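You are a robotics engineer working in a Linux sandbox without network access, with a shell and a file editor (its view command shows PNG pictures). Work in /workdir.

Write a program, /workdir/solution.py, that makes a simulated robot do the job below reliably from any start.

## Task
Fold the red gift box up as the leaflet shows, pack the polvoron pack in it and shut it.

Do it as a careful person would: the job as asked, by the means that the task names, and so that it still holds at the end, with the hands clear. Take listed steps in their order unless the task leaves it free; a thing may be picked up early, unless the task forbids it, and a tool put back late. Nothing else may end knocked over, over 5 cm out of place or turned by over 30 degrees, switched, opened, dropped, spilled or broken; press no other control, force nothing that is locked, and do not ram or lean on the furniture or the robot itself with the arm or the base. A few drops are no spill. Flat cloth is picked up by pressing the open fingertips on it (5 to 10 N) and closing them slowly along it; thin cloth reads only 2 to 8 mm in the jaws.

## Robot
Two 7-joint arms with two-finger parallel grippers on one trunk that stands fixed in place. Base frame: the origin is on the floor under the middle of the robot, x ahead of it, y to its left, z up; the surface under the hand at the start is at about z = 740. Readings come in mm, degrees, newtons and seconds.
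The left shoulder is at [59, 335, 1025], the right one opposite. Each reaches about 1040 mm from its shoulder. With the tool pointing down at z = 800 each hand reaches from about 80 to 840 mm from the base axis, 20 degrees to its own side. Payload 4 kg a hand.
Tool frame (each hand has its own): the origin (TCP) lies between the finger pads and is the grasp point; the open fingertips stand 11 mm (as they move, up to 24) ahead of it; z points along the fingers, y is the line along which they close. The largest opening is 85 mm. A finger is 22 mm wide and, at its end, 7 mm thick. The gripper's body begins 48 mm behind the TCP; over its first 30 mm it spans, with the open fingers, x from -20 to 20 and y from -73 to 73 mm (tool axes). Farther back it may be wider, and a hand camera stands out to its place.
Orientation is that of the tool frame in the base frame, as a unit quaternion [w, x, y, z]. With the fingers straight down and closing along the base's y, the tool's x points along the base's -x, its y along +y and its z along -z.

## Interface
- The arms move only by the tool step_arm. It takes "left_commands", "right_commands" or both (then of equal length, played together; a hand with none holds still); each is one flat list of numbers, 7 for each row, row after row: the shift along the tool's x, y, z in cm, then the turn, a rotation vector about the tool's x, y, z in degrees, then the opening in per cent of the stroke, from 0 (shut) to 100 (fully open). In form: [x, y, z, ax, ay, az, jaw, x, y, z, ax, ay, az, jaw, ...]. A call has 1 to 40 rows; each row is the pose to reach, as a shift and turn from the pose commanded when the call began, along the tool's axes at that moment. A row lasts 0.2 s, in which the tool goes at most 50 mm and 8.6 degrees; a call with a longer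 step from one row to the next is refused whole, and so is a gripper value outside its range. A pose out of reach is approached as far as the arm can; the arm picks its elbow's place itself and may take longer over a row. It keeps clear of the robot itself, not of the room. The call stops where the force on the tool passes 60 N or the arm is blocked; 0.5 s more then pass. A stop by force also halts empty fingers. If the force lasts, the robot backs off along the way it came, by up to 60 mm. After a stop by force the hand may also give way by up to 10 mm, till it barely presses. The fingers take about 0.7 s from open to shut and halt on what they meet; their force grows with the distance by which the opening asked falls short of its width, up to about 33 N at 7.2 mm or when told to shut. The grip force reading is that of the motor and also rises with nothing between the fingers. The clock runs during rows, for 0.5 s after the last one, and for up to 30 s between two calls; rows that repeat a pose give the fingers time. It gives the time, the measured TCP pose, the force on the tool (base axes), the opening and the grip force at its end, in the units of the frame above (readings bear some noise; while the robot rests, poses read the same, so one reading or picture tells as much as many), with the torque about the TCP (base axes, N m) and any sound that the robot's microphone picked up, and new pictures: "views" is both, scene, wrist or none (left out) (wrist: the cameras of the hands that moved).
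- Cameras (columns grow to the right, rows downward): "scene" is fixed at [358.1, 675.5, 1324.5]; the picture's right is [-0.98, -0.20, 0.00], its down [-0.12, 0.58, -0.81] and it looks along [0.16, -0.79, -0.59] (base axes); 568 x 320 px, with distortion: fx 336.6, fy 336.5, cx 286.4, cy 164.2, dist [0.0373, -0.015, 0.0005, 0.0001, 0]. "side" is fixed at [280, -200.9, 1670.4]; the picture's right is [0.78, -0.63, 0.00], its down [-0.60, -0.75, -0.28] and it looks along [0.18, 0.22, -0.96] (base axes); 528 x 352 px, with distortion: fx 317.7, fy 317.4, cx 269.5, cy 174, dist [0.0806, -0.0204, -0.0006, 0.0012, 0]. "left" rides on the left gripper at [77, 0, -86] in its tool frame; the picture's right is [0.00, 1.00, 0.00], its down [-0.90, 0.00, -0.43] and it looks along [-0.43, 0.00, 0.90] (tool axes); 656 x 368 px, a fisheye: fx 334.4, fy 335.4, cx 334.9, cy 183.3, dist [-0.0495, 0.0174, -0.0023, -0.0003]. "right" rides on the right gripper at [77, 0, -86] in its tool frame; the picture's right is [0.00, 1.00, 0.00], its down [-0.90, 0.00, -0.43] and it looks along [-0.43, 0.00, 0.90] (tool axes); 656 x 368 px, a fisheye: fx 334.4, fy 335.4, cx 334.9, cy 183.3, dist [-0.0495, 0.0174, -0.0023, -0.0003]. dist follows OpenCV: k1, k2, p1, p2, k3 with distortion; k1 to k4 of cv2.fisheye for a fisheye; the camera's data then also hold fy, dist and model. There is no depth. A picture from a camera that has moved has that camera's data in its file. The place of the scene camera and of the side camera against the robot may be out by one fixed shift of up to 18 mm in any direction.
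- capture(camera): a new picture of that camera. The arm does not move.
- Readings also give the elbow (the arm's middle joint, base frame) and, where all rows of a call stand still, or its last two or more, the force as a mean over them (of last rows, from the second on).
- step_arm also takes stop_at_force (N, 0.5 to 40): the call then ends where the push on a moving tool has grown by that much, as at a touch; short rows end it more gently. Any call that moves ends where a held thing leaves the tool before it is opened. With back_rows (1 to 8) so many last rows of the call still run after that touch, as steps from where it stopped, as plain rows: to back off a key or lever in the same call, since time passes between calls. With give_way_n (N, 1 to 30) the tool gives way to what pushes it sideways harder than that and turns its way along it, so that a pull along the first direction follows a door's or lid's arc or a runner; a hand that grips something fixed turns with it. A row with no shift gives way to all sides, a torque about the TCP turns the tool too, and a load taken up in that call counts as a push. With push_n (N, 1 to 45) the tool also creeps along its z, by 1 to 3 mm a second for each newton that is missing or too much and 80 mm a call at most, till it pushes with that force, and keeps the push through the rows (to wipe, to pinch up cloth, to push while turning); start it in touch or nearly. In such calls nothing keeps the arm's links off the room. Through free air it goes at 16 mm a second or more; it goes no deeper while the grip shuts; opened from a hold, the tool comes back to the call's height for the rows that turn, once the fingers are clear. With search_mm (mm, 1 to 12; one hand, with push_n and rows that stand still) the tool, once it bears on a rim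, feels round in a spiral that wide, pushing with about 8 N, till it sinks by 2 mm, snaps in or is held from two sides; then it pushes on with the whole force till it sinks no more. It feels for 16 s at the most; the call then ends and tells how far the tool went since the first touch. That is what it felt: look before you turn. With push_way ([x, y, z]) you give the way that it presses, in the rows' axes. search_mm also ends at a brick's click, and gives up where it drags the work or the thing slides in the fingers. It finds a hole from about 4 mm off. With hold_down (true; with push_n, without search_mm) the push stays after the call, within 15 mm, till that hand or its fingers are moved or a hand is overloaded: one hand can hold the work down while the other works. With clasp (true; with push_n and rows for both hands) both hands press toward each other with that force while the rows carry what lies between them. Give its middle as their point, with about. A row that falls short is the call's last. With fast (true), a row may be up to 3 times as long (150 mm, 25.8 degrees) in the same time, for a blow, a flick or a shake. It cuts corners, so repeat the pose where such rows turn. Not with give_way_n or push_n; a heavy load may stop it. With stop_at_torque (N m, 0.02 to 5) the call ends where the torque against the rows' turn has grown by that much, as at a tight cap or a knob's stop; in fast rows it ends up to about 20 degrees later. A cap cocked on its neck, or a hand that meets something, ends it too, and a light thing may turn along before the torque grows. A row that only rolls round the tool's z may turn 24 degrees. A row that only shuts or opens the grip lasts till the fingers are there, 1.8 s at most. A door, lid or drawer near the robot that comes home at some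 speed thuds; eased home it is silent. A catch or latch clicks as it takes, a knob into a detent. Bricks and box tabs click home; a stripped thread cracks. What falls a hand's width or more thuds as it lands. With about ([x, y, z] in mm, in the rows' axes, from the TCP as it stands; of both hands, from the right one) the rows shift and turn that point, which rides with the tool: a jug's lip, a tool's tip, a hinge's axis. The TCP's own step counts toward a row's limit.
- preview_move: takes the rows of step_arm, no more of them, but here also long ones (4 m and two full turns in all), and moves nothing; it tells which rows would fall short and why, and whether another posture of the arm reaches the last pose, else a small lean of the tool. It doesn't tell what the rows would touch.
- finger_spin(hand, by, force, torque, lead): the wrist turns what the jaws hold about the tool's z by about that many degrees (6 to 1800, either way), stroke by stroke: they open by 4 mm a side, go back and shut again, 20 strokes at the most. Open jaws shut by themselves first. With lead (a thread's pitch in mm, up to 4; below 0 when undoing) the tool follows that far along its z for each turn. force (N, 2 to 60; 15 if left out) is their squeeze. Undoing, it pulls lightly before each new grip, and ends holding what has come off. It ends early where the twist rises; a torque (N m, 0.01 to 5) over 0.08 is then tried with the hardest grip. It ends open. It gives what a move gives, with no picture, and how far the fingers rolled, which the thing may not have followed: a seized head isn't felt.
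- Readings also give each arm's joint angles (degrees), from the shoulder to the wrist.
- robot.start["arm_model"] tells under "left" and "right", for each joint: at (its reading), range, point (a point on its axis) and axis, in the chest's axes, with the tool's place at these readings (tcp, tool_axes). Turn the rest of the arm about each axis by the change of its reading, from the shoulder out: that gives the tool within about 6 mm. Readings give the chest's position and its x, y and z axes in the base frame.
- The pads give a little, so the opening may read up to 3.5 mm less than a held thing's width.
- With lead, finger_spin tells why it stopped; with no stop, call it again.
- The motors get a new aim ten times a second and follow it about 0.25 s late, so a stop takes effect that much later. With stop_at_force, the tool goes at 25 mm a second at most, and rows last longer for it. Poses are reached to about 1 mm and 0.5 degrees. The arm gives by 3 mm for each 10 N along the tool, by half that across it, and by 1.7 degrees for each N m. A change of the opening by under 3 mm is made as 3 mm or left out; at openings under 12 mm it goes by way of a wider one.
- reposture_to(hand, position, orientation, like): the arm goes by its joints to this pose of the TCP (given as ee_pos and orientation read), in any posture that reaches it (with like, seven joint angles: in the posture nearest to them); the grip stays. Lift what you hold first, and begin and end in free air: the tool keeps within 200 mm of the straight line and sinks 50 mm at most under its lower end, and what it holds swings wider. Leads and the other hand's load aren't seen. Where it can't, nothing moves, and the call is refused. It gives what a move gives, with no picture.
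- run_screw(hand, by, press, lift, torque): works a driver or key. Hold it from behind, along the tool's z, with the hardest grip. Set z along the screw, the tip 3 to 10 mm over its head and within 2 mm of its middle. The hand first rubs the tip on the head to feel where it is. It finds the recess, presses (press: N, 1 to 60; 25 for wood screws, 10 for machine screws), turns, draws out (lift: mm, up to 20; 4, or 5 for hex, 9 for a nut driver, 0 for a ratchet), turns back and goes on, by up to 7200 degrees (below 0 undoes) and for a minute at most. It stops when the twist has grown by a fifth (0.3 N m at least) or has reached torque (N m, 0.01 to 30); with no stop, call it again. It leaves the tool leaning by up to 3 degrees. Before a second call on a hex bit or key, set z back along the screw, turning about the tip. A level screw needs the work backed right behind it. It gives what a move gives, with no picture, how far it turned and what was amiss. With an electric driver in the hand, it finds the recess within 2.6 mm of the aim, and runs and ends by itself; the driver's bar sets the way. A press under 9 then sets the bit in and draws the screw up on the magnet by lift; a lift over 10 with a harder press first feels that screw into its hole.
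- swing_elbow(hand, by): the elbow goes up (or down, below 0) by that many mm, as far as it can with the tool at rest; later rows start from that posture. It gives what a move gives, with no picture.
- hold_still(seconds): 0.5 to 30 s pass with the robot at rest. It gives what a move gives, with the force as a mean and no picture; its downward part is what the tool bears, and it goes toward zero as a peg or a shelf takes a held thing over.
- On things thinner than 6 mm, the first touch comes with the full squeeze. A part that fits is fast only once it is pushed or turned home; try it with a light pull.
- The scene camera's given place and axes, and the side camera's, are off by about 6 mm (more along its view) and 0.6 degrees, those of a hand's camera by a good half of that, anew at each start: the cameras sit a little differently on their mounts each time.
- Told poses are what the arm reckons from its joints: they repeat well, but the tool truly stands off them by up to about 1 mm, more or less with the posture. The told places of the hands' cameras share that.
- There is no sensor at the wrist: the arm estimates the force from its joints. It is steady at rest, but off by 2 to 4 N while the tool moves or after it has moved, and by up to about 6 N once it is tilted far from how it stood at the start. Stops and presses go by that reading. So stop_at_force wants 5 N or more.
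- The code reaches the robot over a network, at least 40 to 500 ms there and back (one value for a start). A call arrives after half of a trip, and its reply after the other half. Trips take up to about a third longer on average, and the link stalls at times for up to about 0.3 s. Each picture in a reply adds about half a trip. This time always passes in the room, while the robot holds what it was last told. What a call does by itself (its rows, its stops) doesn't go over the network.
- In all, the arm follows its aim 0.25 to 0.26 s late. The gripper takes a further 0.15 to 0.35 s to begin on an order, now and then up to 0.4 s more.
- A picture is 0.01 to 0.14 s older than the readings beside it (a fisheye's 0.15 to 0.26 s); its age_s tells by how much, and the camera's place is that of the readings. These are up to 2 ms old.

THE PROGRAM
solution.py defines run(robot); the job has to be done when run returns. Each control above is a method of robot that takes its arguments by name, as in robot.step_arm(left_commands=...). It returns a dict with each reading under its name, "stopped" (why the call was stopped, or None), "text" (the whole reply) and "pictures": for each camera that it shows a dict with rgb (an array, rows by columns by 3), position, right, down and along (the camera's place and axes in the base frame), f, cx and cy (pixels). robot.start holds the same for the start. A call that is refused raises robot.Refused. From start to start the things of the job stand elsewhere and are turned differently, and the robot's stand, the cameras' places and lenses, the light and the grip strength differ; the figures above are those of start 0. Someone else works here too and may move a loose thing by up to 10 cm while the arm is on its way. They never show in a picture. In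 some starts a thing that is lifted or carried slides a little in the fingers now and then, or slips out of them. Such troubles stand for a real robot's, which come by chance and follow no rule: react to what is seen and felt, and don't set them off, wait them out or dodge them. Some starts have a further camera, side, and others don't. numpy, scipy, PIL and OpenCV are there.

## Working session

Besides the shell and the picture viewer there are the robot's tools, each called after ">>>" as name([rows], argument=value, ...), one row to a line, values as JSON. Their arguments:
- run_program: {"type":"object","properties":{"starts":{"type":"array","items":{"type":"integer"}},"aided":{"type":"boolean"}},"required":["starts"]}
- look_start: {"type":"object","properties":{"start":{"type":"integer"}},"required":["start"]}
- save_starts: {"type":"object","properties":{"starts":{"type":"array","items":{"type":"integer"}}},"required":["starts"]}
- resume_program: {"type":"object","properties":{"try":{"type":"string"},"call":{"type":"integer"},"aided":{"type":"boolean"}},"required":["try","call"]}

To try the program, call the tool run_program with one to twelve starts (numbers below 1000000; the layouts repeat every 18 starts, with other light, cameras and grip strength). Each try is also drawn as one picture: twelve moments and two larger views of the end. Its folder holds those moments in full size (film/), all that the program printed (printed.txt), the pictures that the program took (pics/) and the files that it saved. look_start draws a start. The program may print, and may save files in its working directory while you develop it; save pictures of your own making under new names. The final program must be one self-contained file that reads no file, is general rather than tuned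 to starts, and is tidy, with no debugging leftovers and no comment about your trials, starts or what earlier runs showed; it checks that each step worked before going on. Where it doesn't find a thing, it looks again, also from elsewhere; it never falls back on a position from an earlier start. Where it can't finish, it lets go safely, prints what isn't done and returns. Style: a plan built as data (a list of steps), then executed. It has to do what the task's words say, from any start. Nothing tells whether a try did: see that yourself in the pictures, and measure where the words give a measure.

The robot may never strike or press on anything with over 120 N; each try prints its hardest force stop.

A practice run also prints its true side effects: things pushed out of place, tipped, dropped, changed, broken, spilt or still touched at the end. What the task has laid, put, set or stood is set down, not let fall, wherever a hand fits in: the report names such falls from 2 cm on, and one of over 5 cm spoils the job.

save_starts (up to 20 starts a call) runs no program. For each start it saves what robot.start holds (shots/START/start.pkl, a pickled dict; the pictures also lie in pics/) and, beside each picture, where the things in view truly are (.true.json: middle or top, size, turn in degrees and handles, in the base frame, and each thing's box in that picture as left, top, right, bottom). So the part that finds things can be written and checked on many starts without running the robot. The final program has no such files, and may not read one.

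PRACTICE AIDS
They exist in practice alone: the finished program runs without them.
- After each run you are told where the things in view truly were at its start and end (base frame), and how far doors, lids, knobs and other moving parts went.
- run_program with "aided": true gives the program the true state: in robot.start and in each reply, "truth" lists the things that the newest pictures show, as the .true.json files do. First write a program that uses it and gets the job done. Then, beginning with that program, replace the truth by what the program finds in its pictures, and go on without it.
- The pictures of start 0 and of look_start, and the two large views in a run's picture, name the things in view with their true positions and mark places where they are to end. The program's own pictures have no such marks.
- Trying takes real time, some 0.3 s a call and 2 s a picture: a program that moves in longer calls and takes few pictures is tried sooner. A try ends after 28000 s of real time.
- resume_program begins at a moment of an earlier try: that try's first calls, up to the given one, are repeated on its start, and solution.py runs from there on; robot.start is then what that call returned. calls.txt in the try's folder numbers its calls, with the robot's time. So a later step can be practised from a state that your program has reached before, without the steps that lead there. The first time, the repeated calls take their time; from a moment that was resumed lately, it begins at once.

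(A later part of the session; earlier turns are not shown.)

>>> run_program(starts=[5,14,1], aided=true)

```text
start 5: the program ran to its end; ended at 791 s after 340 calls; force stops 1, the hardest at 67 N; side effects: none; picture: runs/036_start5/film.png
truly, at the start (base frame, mm): red gift box middle [377.0, 139.0, 741.0], turned -100.0 degrees; polvoron pack middle [486.0, -124.0, 753.0], turned -90.0 degrees; red gift box inside top [381.0, 139.0, 742.0], turned -100.0 degrees; red gift box left back ear middle [470.0, 236.0, 741.0], turned to 0.0 degrees (shut 90.0, open 0.0); red gift box left wall top middle [402.0, 283.0, 741.0], turned to -0.0 degrees (shut 90.0, open 0.0); red gift box left inner wall middle [407.0, 310.0, 741.0], turned to -0.0 degrees (shut 90.0, open 0.0); red gift box left outer wall middle [397.0, 255.0, 741.0], turned to -0.0 degrees (shut 90.0, open 0.0); red gift box right inner wall middle [348.0, -31.0, 741.0], turned to 0.0 degrees (shut 90.0, open 0.0); red gift box right back ear middle [433.0, 18.0, 741.0], turned to 0.0 degrees (shut 90.0, open 0.0); red gift box right wall top middle [353.0, -4.0, 741.0], turned to -0.0 degrees (shut 90.0, open 0.0); red gift box right lid wing middle [512.0, 13.0, 741.0], turned to 0.0 degrees (shut 90.0, open 0.0); red gift box left lid wing middle [547.0, 213.0, 741.0], turned to 0.0 degrees (shut 90.0, open 0.0); red gift box right outer wall middle [357.0, 24.0, 741.0], turned to -0.0 degrees (shut 90.0, open 0.0); red gift box left front ear middle [322.0, 261.0, 741.0], turned to -0.0 degrees (shut 90.0, open 0.0); red gift box back wall middle [453.0, 126.0, 741.0], turned to -0.0 degrees (shut 90.0, open 0.0); red gift box lid middle [528.0, 114.0, 741.0], turned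 to -0.0 degrees (shut 90.0, open 0.0)
truly, at the end (base frame, mm): red gift box middle [271.0, 376.0, 789.0], turned -88.0 degrees; polvoron pack middle [451.0, -300.0, 753.0], turned -179.0 degrees; red gift box inside top [274.0, 376.0, 786.0], turned -88.0 degrees; red gift box right inner wall middle [331.0, 281.0, 808.0], turned to 72.1 degrees (shut 90.0, open 0.0); red gift box right front ear middle [291.0, 285.0, 836.0], turned to 79.3 degrees (shut 90.0, open 0.0); red gift box front wall middle [274.0, 376.0, 853.0], turned to 70.0 degrees (shut 90.0, open 0.0); red gift box right wall top middle [319.0, 258.0, 804.0], turned to 26.5 degrees (shut 90.0, open 0.0); red gift box right outer wall middle [296.0, 272.0, 796.0], turned to 56.1 degrees (shut 90.0, open 0.0); red gift box right lid wing middle [395.0, 280.0, 745.0], turned to 0.4 degrees (shut 90.0, open 0.0); red gift box tuck flap middle [462.0, 384.0, 742.0], turned to 7.2 degrees (shut 90.0, open 0.0); red gift box lid middle [389.0, 381.0, 745.0], turned to -13.7 degrees (shut 90.0, open 0.0); red gift box right back ear middle [313.0, 287.0, 766.0], turned to 84.4 degrees (shut 90.0, open 0.0); red gift box left front ear middle [283.0, 471.0, 836.0], turned to 74.7 degrees (shut 90.0, open 0.0); red gift box back wall middle [314.0, 378.0, 745.0], turned to 79.8 degrees (shut 90.0, open 0.0); red gift box left lid wing middle [386.0, 483.0, 745.0], turned to 0.7 degrees (shut 90.0, open 0.0); red gift box left back ear middle [305.0, 472.0, 766.0], turned to 76.1 degrees (shut 90.0, open 0.0)
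truly, parts that move: red gift box left back ear turns from 90 (shut) to 0 (open) degrees: 0 at the start, -81.9 to 149.5 on the way, 76.1 at the end; red gift box left wall top turns from 90 (shut) to 0 (open) degrees: -0 at the start, -0 to 15.3 on the way, 2.1 at the end; red gift box left inner wall turns from 90 (shut) to 0 (open) degrees: -0 at the start, -0.2 to 37.1 on the way, 14.7 at the end; red gift box left outer wall turns from 90 (shut) to 0 (open) degrees: -0 at the start, -0.1 to 2.7 on the way, 1 at the end; red gift box right inner wall turns from 90 (shut) to 0 (open) degrees: 0 at the start, -0.1 to 129.2 on the way, 72.1 at the end; red gift box right back ear turns from 90 (shut) to 0 (open) degrees: 0 at the start, -81.9 to 151 on the way, 84.4 at the end; red gift box right wall top turns from 90 (shut) to 0 (open) degrees: -0 at the start, -0 to 54.7 on the way, 26.5 at the end; red gift box right lid wing turns from 90 (shut) to 0 (open) degrees: 0 at the start, 0 to 0.6 on the way, 0.4 at the end
=True sh0.95 box 405,26,-1 err [-0.2  1.1  0.3] fr=21(22)
#7 raise the front wall n118 t239
  look n134 ok=True sh0.98 box 404,29,-1 err [-0.6  1.4  0.3] fr=90(87) LFE=-37(-36) RFE=-36(-36)
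#8 raise the back wall n134 t274
  look n168 ok=True sh0.90 box 404,24,-1 err [-1.2  0.3 -0. ] ba=85(84) li=-29(-27) tu=6(5) LBE=-47(-44) RBE=-42(-44)
#9 lift the right end's edge n168 t330
  look n182 ok=True sh0.76 box 405,130,-90 err [-0.  -0.1 -0.1] 
  look n199 ok=True sh0.76 box 404,133,-90 err [-0.7 -0.5 -0.2] RI=17(21)
#10 lift the left end's edge n199 t400
  look n216 ok=True sh0.78 box 405,129,-90 err [-0.1 -0.   0.3] LI=14(14)
#11 fold the right ears in n216 t435
  look n234 ok=True sh0.75 box 405,129,-90 err [ 0.5 -0.2  0.1] RFE=80(76) RBE=87(78)
#12 fold the left ears in n234 t487
  look n253 ok=True sh0.98 box 405,129,-90 err [ 0.5 -0.2  0.2] LFE=78(76) LBE=83(77) RBE=87(78)
#13 raise and lock the right end n253 t544
  look n278 ok=False sh0.26 box 405,129,-90 err [ 81.5  22.8 -17.8] fr=86(81) LBE=83(77) RO=-0(51) RT=0(27) RI=17(73) RFE=80(80) RBE=87(78)
  look n283 ok=False sh0.08 box 405,129,-90 err [ 81.5  22.8 -17.8] fr=86(81) LBE=83(77) RO=-0(51) RT=0(27) RI=17(73) RFE=80(80) RBE=87(78)
Trouble while checking: the box can't be made out
  ! 296 t676 lock_end:1021 R[94.9 15.7 61.5] F[ 1 -1  2] w36.7 g0 j[ 13  41 -34 105  16  27 127] stopped in row 12 (right hand): the force on the tool passed its limit at 67 N (the readin stops so far: 1, the hardest at 67 N
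Trouble while trying to raise and lock the right end: stopped in row 12 (right hand): the force on the tool passed its limit at 67 N (the readings are from after the stop); the commanded pose is now the measured one
  look n306 ok=False sh0.11 box 405,129,-90 err [ 134.5 -247.2   -1.8] fr=86(70) ba=89(80) li=-29(-14) LBE=83(76) RO=-0(56) RT=0(26) RI=17(72) RFE=80(79) RBE=87(84)
  look n311 ok=False sh0.07 box 405,129,-90 err [ 134.5 -247.2   -1.8] fr=86(70) ba=89(80) li=-29(-14) LBE=83(76) RO=-0(56) RT=0(26) RI=17(72) RFE=80(79) RBE=87(84)
Trouble while checking: the box can't be made out
  look n335 ok=False sh0.11 box 405,129,-90 err [ 134.5 -247.2   -1.8] fr=86(70) ba=89(80) li=-29(-14) LBE=83(76) RO=-0(56) RT=0(26) RI=17(72) RFE=80(79) RBE=87(84)
  look n340 ok=False sh0.10 box 405,129,-90 err [ 134.5 -247.2   -1.8] fr=86(70) ba=89(80) li=-29(-14) LBE=83(76) RO=-0(56) RT=0(26) RI=17(72) RFE=80(79) RBE=87(84)
Trouble while checking: the box can't be made out
NOT DONE raise and lock the right end

start 14: the program ran to its end; ended at 691 s after 353 calls; force stops 1, the hardest at 65 N; side effects: gift box right side is still touched; gift box right roll is still touched; gift box right inner is still touched; picture: runs/036_start14/film.png
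truly, at the start (base frame, mm): red gift box middle [349.0, 288.0, 741.0], turned -88.0 degrees; polvoron pack middle [380.0, -75.0, 753.0], turned -90.0 degrees; red gift box inside top [353.0, 288.0, 742.0], turned -88.0 degrees; red gift box right inner wall middle [356.0, 115.0, 741.0], turned to -0.0 degrees (shut 90.0, open 0.0); red gift box right wall top middle [355.0, 143.0, 741.0], turned to -0.0 degrees (shut 90.0, open 0.0); red gift box left inner wall middle [342.0, 461.0, 741.0], turned to -0.0 degrees (shut 90.0, open 0.0); red gift box left lid wing middle [499.0, 396.0, 741.0], turned to 0.0 degrees (shut 90.0, open 0.0); red gift box left back ear middle [420.0, 401.0, 741.0], turned to 0.0 degrees (shut 90.0, open 0.0); red gift box right outer wall middle [354.0, 171.0, 741.0], turned to -0.0 degrees (shut 90.0, open 0.0); red gift box left wall top middle [343.0, 433.0, 741.0], turned to -0.0 degrees (shut 90.0, open 0.0); red gift box right back ear middle [429.0, 181.0, 741.0], turned to 0.0 degrees (shut 90.0, open 0.0); red gift box right front ear middle [278.0, 175.0, 741.0], turned to -0.0 degrees (shut 90.0, open 0.0); red gift box left outer wall middle [344.0, 405.0, 741.0], turned to -0.0 degrees (shut 90.0, open 0.0); red gift box right lid wing middle [508.0, 193.0, 741.0], turned to 0.0 degrees (shut 90.0, open 0.0); red gift box left front ear middle [269.0, 395.0, 741.0], turned to -0.0 degrees (shut 90.0, open 0.0); red gift box lid middle [502.0, 294.0, 741.0], turned to -0.0 degrees (shut 90.0, open 0.0)
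truly, at the end (base frame, mm): red gift box middle [470.0, -70.0, 975.0], turned 91.0 degrees; polvoron pack middle [451.0, -300.0, 753.0], turned -179.0 degrees; red gift box inside top [466.0, -70.0, 976.0], turned 91.0 degrees; red gift box right wall top middle [468.0, 21.0, 1029.0], turned to 21.0 degrees (shut 90.0, open 0.0); red gift box right inner wall middle [469.0, 3.0, 1013.0], turned to 117.4 degrees (shut 90.0, open 0.0); red gift box right outer wall middle [469.0, 21.0, 1001.0], turned to 89.7 degrees (shut 90.0, open 0.0); red gift box right back ear middle [428.0, 19.0, 1006.0], turned to 89.3 degrees (shut 90.0, open 0.0); red gift box right front ear middle [506.0, 19.0, 1005.0], turned to 89.4 degrees (shut 90.0, open 0.0); red gift box back wall middle [408.0, -70.0, 999.0], turned to 66.9 degrees (shut 90.0, open 0.0); red gift box front wall middle [528.0, -69.0, 1000.0], turned to 72.9 degrees (shut 90.0, open 0.0); red gift box right lid wing middle [357.0, 31.0, 1055.0], turned to 0.2 degrees (shut 90.0, open 0.0); red gift box lid middle [360.0, -70.0, 1054.0], turned to -26.8 degrees (shut 90.0, open 0.0); red gift box left back ear middle [430.0, -164.0, 1006.0], turned to 76.0 degrees (shut 90.0, open 0.0); red gift box left front ear middle [510.0, -168.0, 1005.0], turned to 61.1 degrees (shut 90.0, open 0.0); red gift box tuck flap middle [305.0, -71.0, 1102.0], turned to 4.6 degrees (shut 90.0, open 0.0); red gift box left outer wall middle [471.0, -187.0, 976.0], turned to 0.2 degrees (shut 90.0, open 0.0)
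truly, parts that move: red gift box right inner wall turns from 90 (shut) to 0 (open) degrees: -0 at the start, -0.1 to 123.6 on the way, 117.4 at the end; red gift box right wall top turns from 90 (shut) to 0 (open) degrees: -0 at the start, -0 to 48.1 on the way, 21 at the end; red gift box left inner wall turns from 90 (shut) to 0 (open) degrees: -0 at the start, -0.1 to 17 on the way, 3.5 at the end; red gift box left lid wing turns from 90 (shut) to 0 (open) degrees: 0 at the start, 0 to 0.3 on the way, 0.2 at the end; red gift box left back ear turns from 90 (shut) to 0 (open) degrees: 0 at the start, -81.9 to 150 on the way, 76 at the end; red gift box right outer wall turns from 90 (shut) to 0 (open) degrees: -0 at the start, -0 to 119.7 on the way, 89.7 at the end; red gift box left wall top turns from 90 (shut) to 0 (open) degrees: -0 at the start, -0 to 34.4 on the way, 11.9 at the end; red gift box right back ear turns from 90 (shut) to 0 (open) degrees: 0 at the start, -81.9 to 150.5 on the way, 89.3 at the end
4,-3 err [ 2.  -0.7 -0.7] ba=86(85) li=-29(-29) tu=4(4) LBE=-44(-42) RBE=-40(-42)
#9 lift the right end's edge n166 t274
  look n180 ok=True sh0.73 box 407,132,-90 err [ 1.8  0.7 -0.2] 
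  look n197 ok=True sh0.75 box 406,137,-91 err [ 0.9  0.6 -0.5] RT=0(9) RI=12(7)
#10 lift the left end's edge n197 t334
  look n214 ok=True sh0.72 box 407,133,-90 err [1.6 0.4 0.1] LT=0(12) LI=15(4) RT=1(9) RI=12(7)
#11 fold the right ears in n214 t363
  look n232 ok=True sh0.95 box 407,133,-90 err [ 1.9 -0.3  0.1] LT=0(12) LI=15(4) RT=1(9) RI=13(7) RFE=79(74) RBE=84(77)
#12 fold the left ears in n232 t408
  look n251 ok=True sh0.93 box 405,133,-90 err [-0.9  0.1  0. ] LT=-1(12) LI=14(4) LFE=78(75) LBE=86(76) RT=0(9) RI=12(7) RFE=79(74) RBE=85(77)
#13 raise and lock the right end n251 t459
  ! 268 t504 lock_end:1027 R[71.4  2.  49.7] F[2 1 6] w14.5 g7 j[ 33  44 -24  91  22  46 115] stopped in row 3 (right hand): the force on the tool passed its limit at 65 N (the reading stops so far: 1, the hardest at 65 N
Trouble while trying to raise and lock the right end: stopped in row 3 (right hand): the force on the tool passed its limit at 65 N (the readings are from after the stop); the commanded pose is now the measured one
  look n278 ok=False sh0.32 box 405,133,-90 err [ -5.9 -32.9   3. ] LI=14(4) LBE=86(76) RO=0(65) RT=0(25) RI=12(42) RFE=79(81) RBE=85(82)
  look n283 ok=False sh0.54 box 405,133,-90 err [ -5.9 -32.9   3. ] LT=-1(12) LI=14(4) LBE=86(76) RO=0(65) RT=0(25) RI=12(42) RFE=79(81) RBE=85(82)
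Trouble while checking: the box can't be made out
  ! 302 t584 lock_end:1031 L[ -9.6 -11.9  36.7] F[3 1 0] w0.0 g29 j[ -14   38  -37  125   10   17 -114] R[88.9  0.8 46.7] F[ 0 -1  1] w26.0 g0 j[ 35  44 -20  91  19  48 118] stopped in row 3 (right hand): the held thing left the tool; the commanded pose is now the stops so far: 1, the hardest at 65 N
  look n309 ok=True sh0.91 box 413,182,-94 err [ 1.6 -0.3  0.2] LBE=86(76) RO=52(52) RT=36(25) RI=57(47) RFE=79(76) RBE=80(72)
  look n323 ok=True sh0.93 box 406,129,-90 err [ 1.2 -1.  -0.1] LT=-1(12) LI=14(4) LBE=85(76) RT=36(25) RI=57(47) RBE=80(72)
  look n348 ok=False sh0.15 box 406,129,-90 err [13.2 72.  -0.1] LT=-1(12) LI=14(4) LFE=78(61) LBE=85(76) RO=53(90) RT=36(22) RI=57(117) RFE=79(89) RBE=80(89)
  look n353 ok=False sh0.13 box 406,129,-90 err [-63.8 199.  178.9] LFE=78(61) LBE=85(76) RO=53(90) RT=36(21) RI=57(117) RFE=79(89) RBE=80(89)
Trouble while checking: the box can't be made out
NOT DONE raise and lock the right end

start 1: the program ran to its end; ended at 696 s after 323 calls; force stops 2, the hardest at 69 N; side effects: none; picture: runs/036_start1/film.png
truly, at the start (base frame, mm): red gift box middle [486.0, 151.0, 741.0], turned 4.0 degrees; polvoron pack middle [469.0, -187.0, 753.0], turned -91.0 degrees; red gift box inside top [486.0, 155.0, 742.0], turned 4.0 degrees; red gift box back wall middle [481.0, 228.0, 741.0], turned to -0.0 degrees (shut 90.0, open 0.0); red gift box lid middle [476.0, 304.0, 741.0], turned to -0.0 degrees (shut 90.0, open 0.0); red gift box right lid wing middle [578.0, 312.0, 741.0], turned to 0.0 degrees (shut 90.0, open 0.0); red gift box left lid wing middle [375.0, 299.0, 741.0], turned to 0.0 degrees (shut 90.0, open 0.0); red gift box right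 back ear middle [591.0, 233.0, 741.0], turned to 0.0 degrees (shut 90.0, open 0.0); red gift box left back ear middle [371.0, 219.0, 741.0], turned to 0.0 degrees (shut 90.0, open 0.0); red gift box tuck flap middle [472.0, 376.0, 741.0], turned to -0.0 degrees (shut 90.0, open 0.0); red gift box right outer wall middle [603.0, 158.0, 741.0], turned to -0.0 degrees (shut 90.0, open 0.0); red gift box left outer wall middle [369.0, 144.0, 741.0], turned to -0.0 degrees (shut 90.0, open 0.0); red gift box right wall top middle [631.0, 160.0, 741.0], turned to -0.0 degrees (shut 90.0, open 0.0); red gift box left wall top middle [341.0, 142.0, 741.0], turned to -0.0 degrees (shut 90.0, open 0.0); red gift box front wall middle [491.0, 74.0, 741.0], turned to 0.0 degrees (shut 90.0, open 0.0); red gift box right inner wall middle [659.0, 162.0, 741.0], turned to -0.0 degrees (shut 90.0, open 0.0)
truly, at the end (base frame, mm): red gift box middle [412.0, 14.0, 741.0], turned -85.0 degrees; polvoron pack middle [450.0, -300.0, 753.0], turned 180.0 degrees; red gift box inside top [416.0, 14.0, 742.0], turned -85.0 degrees; red gift box tuck flap middle [575.0, 28.0, 869.0], turned to 1.4 degrees (shut 90.0, open 0.0); red gift box lid middle [521.0, 23.0, 821.0], turned to -25.7 degrees (shut 90.0, open 0.0); red gift box left lid wing middle [513.0, 125.0, 822.0], turned to 0.2 degrees (shut 90.0, open 0.0); red gift box right lid wing middle [531.0, -78.0, 822.0], turned to 0.1 degrees (shut 90.0, open 0.0); red gift box right inner wall middle [420.0, -80.0, 805.0], turned to 73.5 degrees (shut 90.0, open 0.0); red gift box back wall middle [473.0, 19.0, 765.0], turned to 66.6 degrees (shut 90.0, open 0.0); red gift box right wall top middle [422.0, -101.0, 790.0], turned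 to 12.0 degrees (shut 90.0, open 0.0); red gift box left back ear middle [445.0, 111.0, 772.0], turned to 76.8 degrees (shut 90.0, open 0.0); red gift box left inner wall middle [399.0, 158.0, 802.0], turned to 5.7 degrees (shut 90.0, open 0.0); red gift box right back ear middle [460.0, -74.0, 772.0], turned to 81.3 degrees (shut 90.0, open 0.0); red gift box left wall top middle [401.0, 143.0, 779.0], turned to 7.4 degrees (shut 90.0, open 0.0); red gift box front wall middle [351.0, 9.0, 765.0], turned to 66.8 degrees (shut 90.0, open 0.0); red gift box left front ear middle [363.0, 104.0, 772.0], turned to 76.7 degrees (shut 90.0, open 0.0)
truly, parts that move: red gift box back wall turns from 90 (shut) to 0 (open) degrees: -0 at the start, -0 to 168.4 on the way, 66.6 at the end; red gift box lid turns from 90 (shut) to 0 (open) degrees: -0 at the start, -52.4 to 14.7 on the way, -25.7 at the end; red gift box right lid wing turns from 90 (shut) to 0 (open) degrees: 0 at the start, 0 to 0.2 on the way, 0.1 at the end; red gift box left lid wing turns from 90 (shut) to 0 (open) degrees: 0 at the start, 0 to 0.3 on the way, 0.2 at the end; red gift box right back ear turns from 90 (shut) to 0 (open) degrees: 0 at the start, -81.9 to 148.5 on the way, 81.3 at the end; red gift box left back ear turns from 90 (shut) to 0 (open) degrees: 0 at the start, -81.9 to 149.5 on the way, 76.8 at the end; red gift box tuck flap turns from 90 (shut) to 0 (open) degrees: -0 at the start, -19.9 to 42.9 on the way, 1.4 at the end; red gift box right outer wall turns from 90 (shut) to 0 (open) degrees: -0 at the start, -0.1 to 103.7 on the way, 63 at the end
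-40)
#9 lift the right end's edge n157 t285
  look n171 ok=True sh0.74 box 405,129,-89 err [ 0.6 -0.2  0.5] tu=-5(2)
  look n188 ok=True sh0.80 box 404,131,-90 err [-0.3 -0.8  0.3] tu=-5(2) RT=1(12) RI=14(4)
#10 lift the left end's edge n188 t352
  look n205 ok=True sh0.77 box 404,127,-89 err [ 0.1 -0.3 -0.1] tu=-4(2) LT=-0(12) LI=18(5) RT=1(12) RI=14(4)
#11 fold the right ears in n205 t384
  look n223 ok=True sh0.97 box 404,127,-89 err [-0.  -0.5 -0.1] tu=-3(2) LT=-0(12) LI=17(5) RT=1(12) RI=14(4) RFE=75(76) RBE=82(77)
#12 fold the left ears in n223 t433
  look n242 ok=True sh0.97 box 404,127,-89 err [-1.5 -1.1 -0.1] tu=-3(2) LT=-1(12) LI=17(5) LFE=78(77) LBE=85(77) RT=0(12) RI=14(4) RBE=82(77)
#13 raise and lock the right end n242 t487
  ! 259 t536 lock_end:1027 R[73.   2.1 46.4] F[ 4 -2  7] w19.9 g13 j[ 32  45 -25  92  22  46 116] stopped in row 3 (right hand): the force on the tool passed its limit at 69 N (the reading stops so far: 1, the hardest at 69 N
Trouble while trying to raise and lock the right end: stopped in row 3 (right hand): the force on the tool passed its limit at 69 N (the readings are from after the stop); the commanded pose is now the measured one
  look n269 ok=True sh0.95 box 407,142,-89 err [-0.4 -1.   0.7] LT=-1(12) LI=17(5) LBE=84(77) RO=56(56) RT=35(22) RI=37(60) RFE=76(76) RBE=81(77)
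  look n293 ok=False sh0.06 box 407,142,-89 err [11.6 72.   0.7] LT=-1(12) LI=17(5) LFE=78(64) RO=56(90) RT=35(28) RI=37(115) RFE=76(89) RBE=81(89)
  look n298 ok=False sh0.08 box 407,142,-89 err [ -61.4  196.  -179.3] LFE=78(64) LBE=84(77) RO=56(90) RT=35(26) RI=37(117) RFE=76(89) RBE=81(89)
Trouble while checking: the box can't be made out
  ! 308 t665 lock_end:1017 R[120.6   0.3  73.8] F[ 0 -2  0] w0.0 g15 j[-22  62 -60 120  32   6 138] stopped in row 17 (left hand): the force on the tool passed its limit at 60 N (the reading stops so far: 2, the hardest at 69 N
Trouble while trying to raise and lock the right end: stopped in row 17 (left hand): the force on the tool passed its limit at 60 N (the readings are from after the stop); the commanded pose is now the measured one
  look n318 ok=False sh0.16 box 407,142,-89 err [ -5.4 128.   -4.3] fr=72(67) LI=17(6) RO=56(63) RT=35(12) RI=37(74) RFE=76(81) RBE=81(81)
  look n323 ok=False sh0.12 box 407,142,-89 err [ -5.4 128.   -4.3] fr=72(67) LT=-1(7) LI=17(6) LBE=84(77) RO=56 RT=35(12) RI=37(74) RFE=76 RBE=81(81)
Trouble while checking: the box can't be made out
NOT DONE raise and lock the right end
```

```bash
cd /workdir && for s in 5 14 1; do echo == $s; awk '/^#13/{f=1} f' runs/036_start$s/moves.txt | grep -v -E "views_from|roll:|rise:|square_elbow" | head -24 | cut -c1-230; done; grep -n "def roll" -A45 p_works.py | head -90
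```

```text
== 5
#13 raise and lock the right end
257 t564 approach:569 L[-10.3 -12.1  93.7] F[ 1 -1  0] w0.0 g30 j[ -17   30  -40  122   -1   28 -107] R[225.2  -0.   81.3] F[0 1 2] w29.7 g0 j[-46  68 -67 124  29  17 154]  
258 t566 hold_floor:960 L[ -9.8 -12.2  13.5] F[ 0  1 -1] w0.0 g30 j[ -10   41  -32  126    2   13 -106]  
259 t567 hold_floor:961 L[-10.  -12.    5.1] F[ 0 -1 19] w0.0 g26 j[  -9   42  -30  126    2   11 -106]  
260 t569 lock_end:1011 R[200.5  -0.6  18. ] F[2 1 2] w29.7 g0 j[-38  73 -57 124  34   7 154]  
261 t572 lock_end:1012 R[124.9  -0.7  79.7] F[3 0 1] w29.7 g0 j[-23  58 -59 122  26   6 141]  
262 t576 lock_end:1014 R[215.1  -0.5  22.3] F[1 1 3] w0.0 g30 j[-41  73 -59 124  37  10 152]  
263 t580 lock_end:1017 R[86.9 -0.4 67.9] F[2 0 3] w0.0 g29 j[-10  53 -53 118  26   6 132]  
264 t583 lock_end:1019 R[84.2  0.1 54.8] F[1 0 9] w0.0 g29 j[ 35  47 -26  86  26  57 111]  
265 t586 lock_end:1020 R[134.6  -0.3  61. ] F[1 1 2] w43.7 g0 j[-23  60 -56 123  27   4 143]  
266 t590 lock_end:1021 R[76.7 -0.4 37.1] F[-1  0  2] w30.8 g0 j[ 35  46 -21  90  21  48 116]  
267 t592 lock_end:1024 R[81.4 -0.1 23.5] F[-1 -1  4] w22.4 g1 j[ 35  47 -21  92  21  45 116]  
268 t594 lock_end:1025 R[85.   0.1 17.8] F[-3 -1  2] w13.7 g6 j[ 34  47 -21  92  22  45 116]  
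269 t596 lock_end:1026 R[88.9  0.3 15.6] F[ 0 -1  8] w5.9 g23 j[ 34  47 -21  92  22  44 116]  
270 t598 lock_end:1027 R[88.8  0.5 14.7] F[ 7 -7 37] w5.9 g23 j[ 34  47 -21  93  22  44 116]  
271 t601 lock_end:1030 R[88.1  0.4 16.1] F[0 1 1] w25.2 g1 j[ 34  47 -21  93  22  44 116]  
272 t603 lock_end:1031 L[-10.2 -11.7  94. ] F[-1  0 -4] w0.0 g30 j[ -17   30  -40  122    0   28 -108] R[88.2  0.2 90. ] F[2 1 4] w25.5 g0 j[ 32  40 -24  90  19  54 118]  
287 t650 approach:569 L[ -9.3 -12.7  93.8] F[-1  0 -1] w0.0 g29 j[ -17   30  -40  122   -1   28 -108] R[225.6  -1.1  81.6] F[1 1 4] w30.0 g0 j[-46  68 -67 125  30  17 152]  
288 t652 hold_floor:960 L[ -9.3 -12.2  13.8] F[ 0  0 -1] w0.0 g30 j[ -10   41  -32  126    3   13 -107]  
289 t654 hold_floor:961 L[ -9.5 -11.8   5.1] F[-2  0 19] w0.0 g27 j[  -9   42  -31  126    3   11 -107]  
290 t655 lock_end:1011 R[200.4  -0.3  18.4] F[0 0 4] w30.0 g0 j[-38  73 -57 124  36   7 152]  
291 t659 lock_end:1012 R[125.   -0.3  80.1] F[2 1 2] w30.0 g0 j[-23  58 -59 122  28   7 140]  
292 t663 lock_end:1014 R[215.1   0.   21.8] F[2 1 2] w0.0 g29 j[-41  73 -59 124  39  10 150]  
293 t668 lock_end:1017 R[88.2  0.4 67.5] F[6 0 3] w0.0 g29 j[-10  53 -53 118  28   7 131]  
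== 14
#13 raise and lock the right end
255 t476 approach:569 L[ -9.5 -12.7  93.4] F[ 3 -1 -1] w0.0 g28 j[ -18   30  -40  122   -1   28 -106] R[225.6  -0.5  81.3] F[ 1  0 -1] w29.6 g0 j[-45  67 -67 125  31  16 151]  
256 t477 hold_floor:960 L[-10.1 -12.5  13.7] F[ 2  0 -1] w0.0 g28 j[ -11   41  -32  126    2   13 -106]  
257 t478 hold_floor:961 L[-10.3 -11.4   5.7] F[-1 -2 19] w0.0 g26 j[ -10   42  -30  126    2   12 -105]  
258 t480 lock_end:1011 R[200.   -0.2  17.7] F[2 1 0] w29.6 g0 j[-36  72 -57 124  36   6 151]  
259 t483 lock_end:1012 R[124.8  -0.3  79.6] F[2 2 0] w29.9 g0 j[-22  57 -59 122  28   6 138]  
260 t486 lock_end:1014 R[215.    0.1  21.9] F[1 2 1] w0.0 g30 j[-40  73 -59 124  40   9 148]  
261 t490 lock_end:1017 R[87.3  0.4 67.8] F[3 3 0] w0.0 g30 j[-10  53 -53 118  29   7 130]  
262 t493 lock_end:1019 R[85.8 -0.  51.8] F[3 0 3] w0.0 g30 j[ 35  48 -26  85  26  58 111]  
263 t495 lock_end:1020 R[135.4   0.4  60.8] F[2 3 0] w44.0 g0 j[-22  60 -56 123  29   4 141]  
264 t499 lock_end:1021 R[72.8  0.  45.9] F[ 1  0 11] w31.3 g1 j[ 35  46 -23  89  21  48 115]  
265 t500 lock_end:1024 R[69.7  0.  45.2] F[-5 -2 30] w23.1 g4 j[ 34  45 -23  90  21  47 115]  
266 t502 lock_end:1025 R[70.4  0.2 45.3] F[-10  -4  38] w21.9 g33 j[ 33  45 -24  91  21  46 116]  
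267 t503 lock_end:1026 R[70.9  0.3 45.4] F[-9 -6 46] w21.6 g32 j[ 33  45 -24  92  21  45 116]  
268 t504 lock_end:1027 R[71.4  2.  49.7] F[2 1 6] w14.5 g7 j[ 33  44 -24  91  22  46 115] stopped in row 3 (right hand): the force on the tool passed its limit at 65 N (the readings are from after the stop); the commanded pose is 
269 t506 withdraw:637 L[-10.   -7.9   6.1] F[2 2 2] w13.9 g0 j[ -10   42  -30  126    2   11 -105]  stops so far: 1, the hardest at 65 N
270 t508 withdraw:637 L[-33.5 -10.5  70.5] F[ 2  1 -2] w13.9 g0 j[ -19   32  -37  124   -1   24 -102]  stops so far: 1, the hardest at 65 N
271 t511 withdraw:637 R[70.   2.2 47.4] F[2 2 4] w26.4 g0 j[ 32  45 -24  92  22  45 115]  stops so far: 1, the hardest at 65 N
272 t513 withdraw:637 R[ 74.4   1.  114.9] F[ 2 -1  0] w26.4 g0 j[ 30  39 -28  88  19  54 117]  stops so far: 1, the hardest at 65 N
287 t553 approach:569 L[ -9.6 -12.7  94.1] F[ 0  0 -1] w0.0 g30 j[ -21   31  -45  122    5   28 -113] R[225.5  -0.4  81.5] F[2 2 1] w29.6 g0 j[-45  67 -67 125  28  16 154]  stops so far: 1, the hardest at 65 N
288 t554 hold_floor:960 L[ -9.7 -11.9  13.7] F[ 2  1 -1] w0.0 g30 j[ -12   42  -34  126    9   13 -112]  stops so far: 1, the hardest at 65 N
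289 t556 hold_floor:961 L[-10.  -11.3   5.8] F[ 2 -3 20] w0.0 g27 j[ -11   42  -33  126   10   12 -112]  stops so far: 1, the hardest at 65 N
290 t557 lock_end:1011 R[200.7  -0.2  17.7] F[ 3 -1  0] w29.6 g0 j[-37  73 -57 124  33   6 154]  stops so far: 1, the hardest at 65 N
291 t560 lock_end:1012 R[125.1  -0.6  79.4] F[3 2 0] w29.6 g0 j[-22  57 -58 122  25   5 142]  stops so far: 1, the hardest at 65 N
== 1
#13 raise and lock the right end
246 t506 approach:569 L[ -9.3 -11.8  93.6] F[-1 -1  1] w0.0 g15 j[ -16   30  -40  122    0   27 -109] R[224.9  -0.3  81.6] F[-1 -1  0] w30.4 g0 j[-46  68 -68 124  30  19 154]  
247 t507 hold_floor:960 L[ -9.3 -11.8  14.3] F[-1  1  2] w0.0 g16 j[  -9   40  -32  126    3   12 -108]  
248 t509 hold_floor:961 L[ -9.6 -11.4   4.7] F[-5 -2 21] w0.0 g11 j[  -8   42  -30  126    3   10 -108]  
249 t510 lock_end:1011 R[200.1  -0.   18. ] F[ 1 -1  1] w30.4 g0 j[-38  73 -58 123  35   9 154]  
250 t513 lock_end:1012 R[124.5  -0.1  79.3] F[ 0 -1  1] w30.4 g1 j[-23  58 -60 121  28   8 141]  
251 t516 lock_end:1014 R[214.2   0.6  21.8] F[ 0 -1  0] w0.0 g15 j[-41  74 -60 123  38  11 152]  
252 t521 lock_end:1017 R[86.4  0.4 68.1] F[ 1 -2  2] w0.0 g15 j[-11  54 -54 118  28   8 132]  
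253 t524 lock_end:1019 R[85.   0.7 52.7] F[ 1 -1  5] w0.0 g15 j[ 34  47 -26  86  26  57 112]  
254 t526 lock_end:1020 R[133.8   0.4  61. ] F[0 0 2] w44.8 g0 j[-23  60 -57 122  28   5 143]  
255 t530 lock_end:1021 R[72.8  0.4 44.9] F[-1 -4 10] w31.8 g2 j[ 34  45 -23  90  22  48 116]  
256 t531 lock_end:1024 R[70.1  0.4 44.4] F[-5 -6 32] w25.9 g7 j[ 33  45 -24  91  22  46 116]  
257 t533 lock_end:1025 R[71.4  0.5 44.8] F[-9 -7 39] w22.8 g19 j[ 32  45 -24  92  22  46 116]  
258 t535 lock_end:1026 R[71.8  0.6 44.8] F[-7 -9 50] w22.8 g19 j[ 32  45 -24  92  22  46 116]  
259 t536 lock_end:1027 R[73.   2.1 46.4] F[ 4 -2  7] w19.9 g13 j[ 32  45 -25  92  22  46 116] stopped in row 3 (right hand): the force on the tool passed its limit at 69 N (the readings are from after the stop); the commanded pose
260 t538 withdraw:637 L[-9.6 -8.9  5.3] F[-2  4  5] w14.0 g0 j[  -8   42  -30  126    3   10 -108]  stops so far: 1, the hardest at 69 N
261 t540 withdraw:637 L[-33.3 -10.2  70.2] F[-1  1  1] w14.0 g0 j[ -18   32  -38  125    0   23 -104]  stops so far: 1, the hardest at 69 N
262 t542 withdraw:637 R[72.3  2.3 44. ] F[ 0 -1  2] w31.5 g1 j[ 32  45 -25  92  22  46 116]  stops so far: 1, the hardest at 69 N
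263 t544 withdraw:637 R[ 74.9   0.9 113.7] F[ 0 -1  0] w31.5 g0 j[ 30  39 -28  88  20  55 118]  stops so far: 1, the hardest at 69 N
272 t567 approach:569 L[ -9.  -12.   93.7] F[0 0 2] w0.0 g17 j[ -19   30  -41  122    0   28 -106] R[223.9  -0.1  79.3] F[ 1 -1  0] w30.1 g0 j[-42  66 -65 124  24  15 158]  stops so far: 1, the hardest at 69 N
273 t568 hold_floor:960 L[ -9.  -12.1  13.5] F[-2  1  2] w0.0 g17 j[ -12   41  -32  126    3   13 -106]  stops so far: 1, the hardest at 69 N
274 t570 hold_floor:961 L[ -9.9 -11.7   4.9] F[-2 -3 21] w0.0 g11 j[ -12   42  -31  126    3   12 -105]  stops so far: 1, the hardest at 69 N
275 t572 lock_end:1011 R[198.9  -0.3  16.2] F[ 1 -2  2] w29.7 g0 j[-35  73 -57 123  36   7 152]  stops so far: 1, the hardest at 69 N
276 t575 lock_end:1012 R[124.   -0.7  77.1] F[ 1 -2  0] w30.1 g0 j[-20  58 -58 120  27   7 139]  stops so far: 1, the hardest at 69 N
75:def roll(k,s,y=0,first=True,dbg=False):
76-    h=side_of(s)[0]; out=90-90*s
77-    E=lambda a: np.array([s*cos(a),0,sin(a)])
78-    def A(o,ph,r,lean,w,which=1):
79-        n=E(o+ph+90); R=ori(-90,s*lean,0)
80-        p=np.array([s*90.8,y,.85])+52*E(o)+4.7*E(o+ph/2)+r*E(o+ph)-n*(.85+3.5*abs(R[:,1]@n))
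81-        return Q(p,-90,lean,out,w,(0,which*s*(w/2+3.5)))
82-    O=lambda x,z,lean,w: Q([s*x,y,z],-90,lean,out,w,(0,-s*w/2))
83-    I=lambda x,z,lean,w: Q([s*x,y,z],-90,lean,out,w,(0,s*w/2))
84-    lk=lambda: dbg and k.look('side')
85-    if first:
86-        G(k,h,[O(225,40,50,30),O(210,6.5,50,30)],tag=None)
87-        G(k,h,O(184,6.5,50,30),v=10,tag='under')
88-        G(k,h,[A(8,22,27,50,30,-1),A(25,32,27,50,30,-1),A(42,42,27,45,30,-1)],v=10,tag='40')
89-    G(k,h,[A(25,25,30,50,30,-1),O(185,25,50,30),O(215,35,50,30),O(215,22,50,0)],v=15,tag=None);lk()
90-    G(k,h,[A(10,15,36,50,0),A(25,30,36,50,0),A(45,35,30,50,0),A(70,30,20,48,0),A(89,35,14,40,0)],v=10,tag='up');lk()
91-    G(k,h,[O(87,62,15,0),O(86,50,-5,0)],v=6,hold=2,tag='iron');lk()
92-    G(k,h,[O(88,62,10,0),O(115,70,30,0),O(150,45,45,44)],v=15,tag=None);lk()
93-    G(k,h,[A(60,62,35,45,45),A(72,70,33,42,48),O(93,42,35,44)],v=10,tag='90');lk()
94-    G(k,h,[O(92.5,42,18,37),O(92.5,38,0,31)],v=10,tag='120');lk()
95-    G(k,h,[O(92.5,24,0,22)],v=6,tag='150');lk()
96-    G(k,h,[O(92.5,17,0,20),O(92.5,19,0,12)],v=6,hold=2,tag='170');lk()
97-    G(k,h,Q([s*88.4,y,14],-90,0,out,0),v=6,hold=3,tag='shut');lk()
98-    G(k,h,Q([s*88.4,y,-2],-90,0,out,0),v=6,hold=3,tag='press');lk()
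99-    G(k,h,Q([s*88.4,y,16],-90,0,out,25),v=6,hold=3,tag='open')
100-    G(k,h,Q([s*88.4,y,90],-90,0,out,25),tag=None);k.look('side')
101-
102-EX=np.array([1.,0,0])
103-def QA(p,axis,xdir,w=0,off=(0,0)):
104-    z=-np.array(axis)/np.linalg.norm(axis); x=np.array(xdir)-z*(z@xdir); x/=np.linalg.norm(x)
105-    az,lx,ly=unori(np.c_[x,np.cross(z,x),z]); return Q(p,az,np.hypot(lx,ly),np.degrees(np.arctan2(ly,lx)),w,off)
106-HL=np.array([0,51,53.])
107-def EV(a): return np.array([0,cos(a),sin(a)])
108-def pack(k):
109-    t=[t for t in k.look('side')['truth'] if t['name']=='polvoron pack'][0]
110-    o,y=k.o,k.yaw; k.o=np.r_[t['centre'][:2],740.]; k.yaw=t['yaw']
111-    k.go(R=[Q([0,0,150],180,w=80),Q([0,0,11],180,w=80)],tag='at')
112-    k.go(R=Q([0,0,11],180,w=49),hold=3,tag='grip'); print(k.last['right_grasp_force'])
113-    k.go(R=Q([0,0,120],180,w=49),tag='up')
114-    k.o,k.yaw=o,y
115-    k.go(R=[Q([0,0,120],180,w=49),Q([0,0,30],180,w=49)],tag='over')
116-    k.go(R=Q([0,0,12],180,w=49),v=5,tag='down')
117-    k.go(R=Q([0,0,12],180,w=60),hold=3,tag='open')
118-    k.go(R=[Q([0,0,100],180,w=60),Q([200,0,150],180,w=60)],tag=None);k.look('side',upd=True)
119-def lidgrip(s,ph,w,u=0,tilt=15):
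120-    ax=EV(ph)*cos(tilt)-s*EX*sin(tilt)
```

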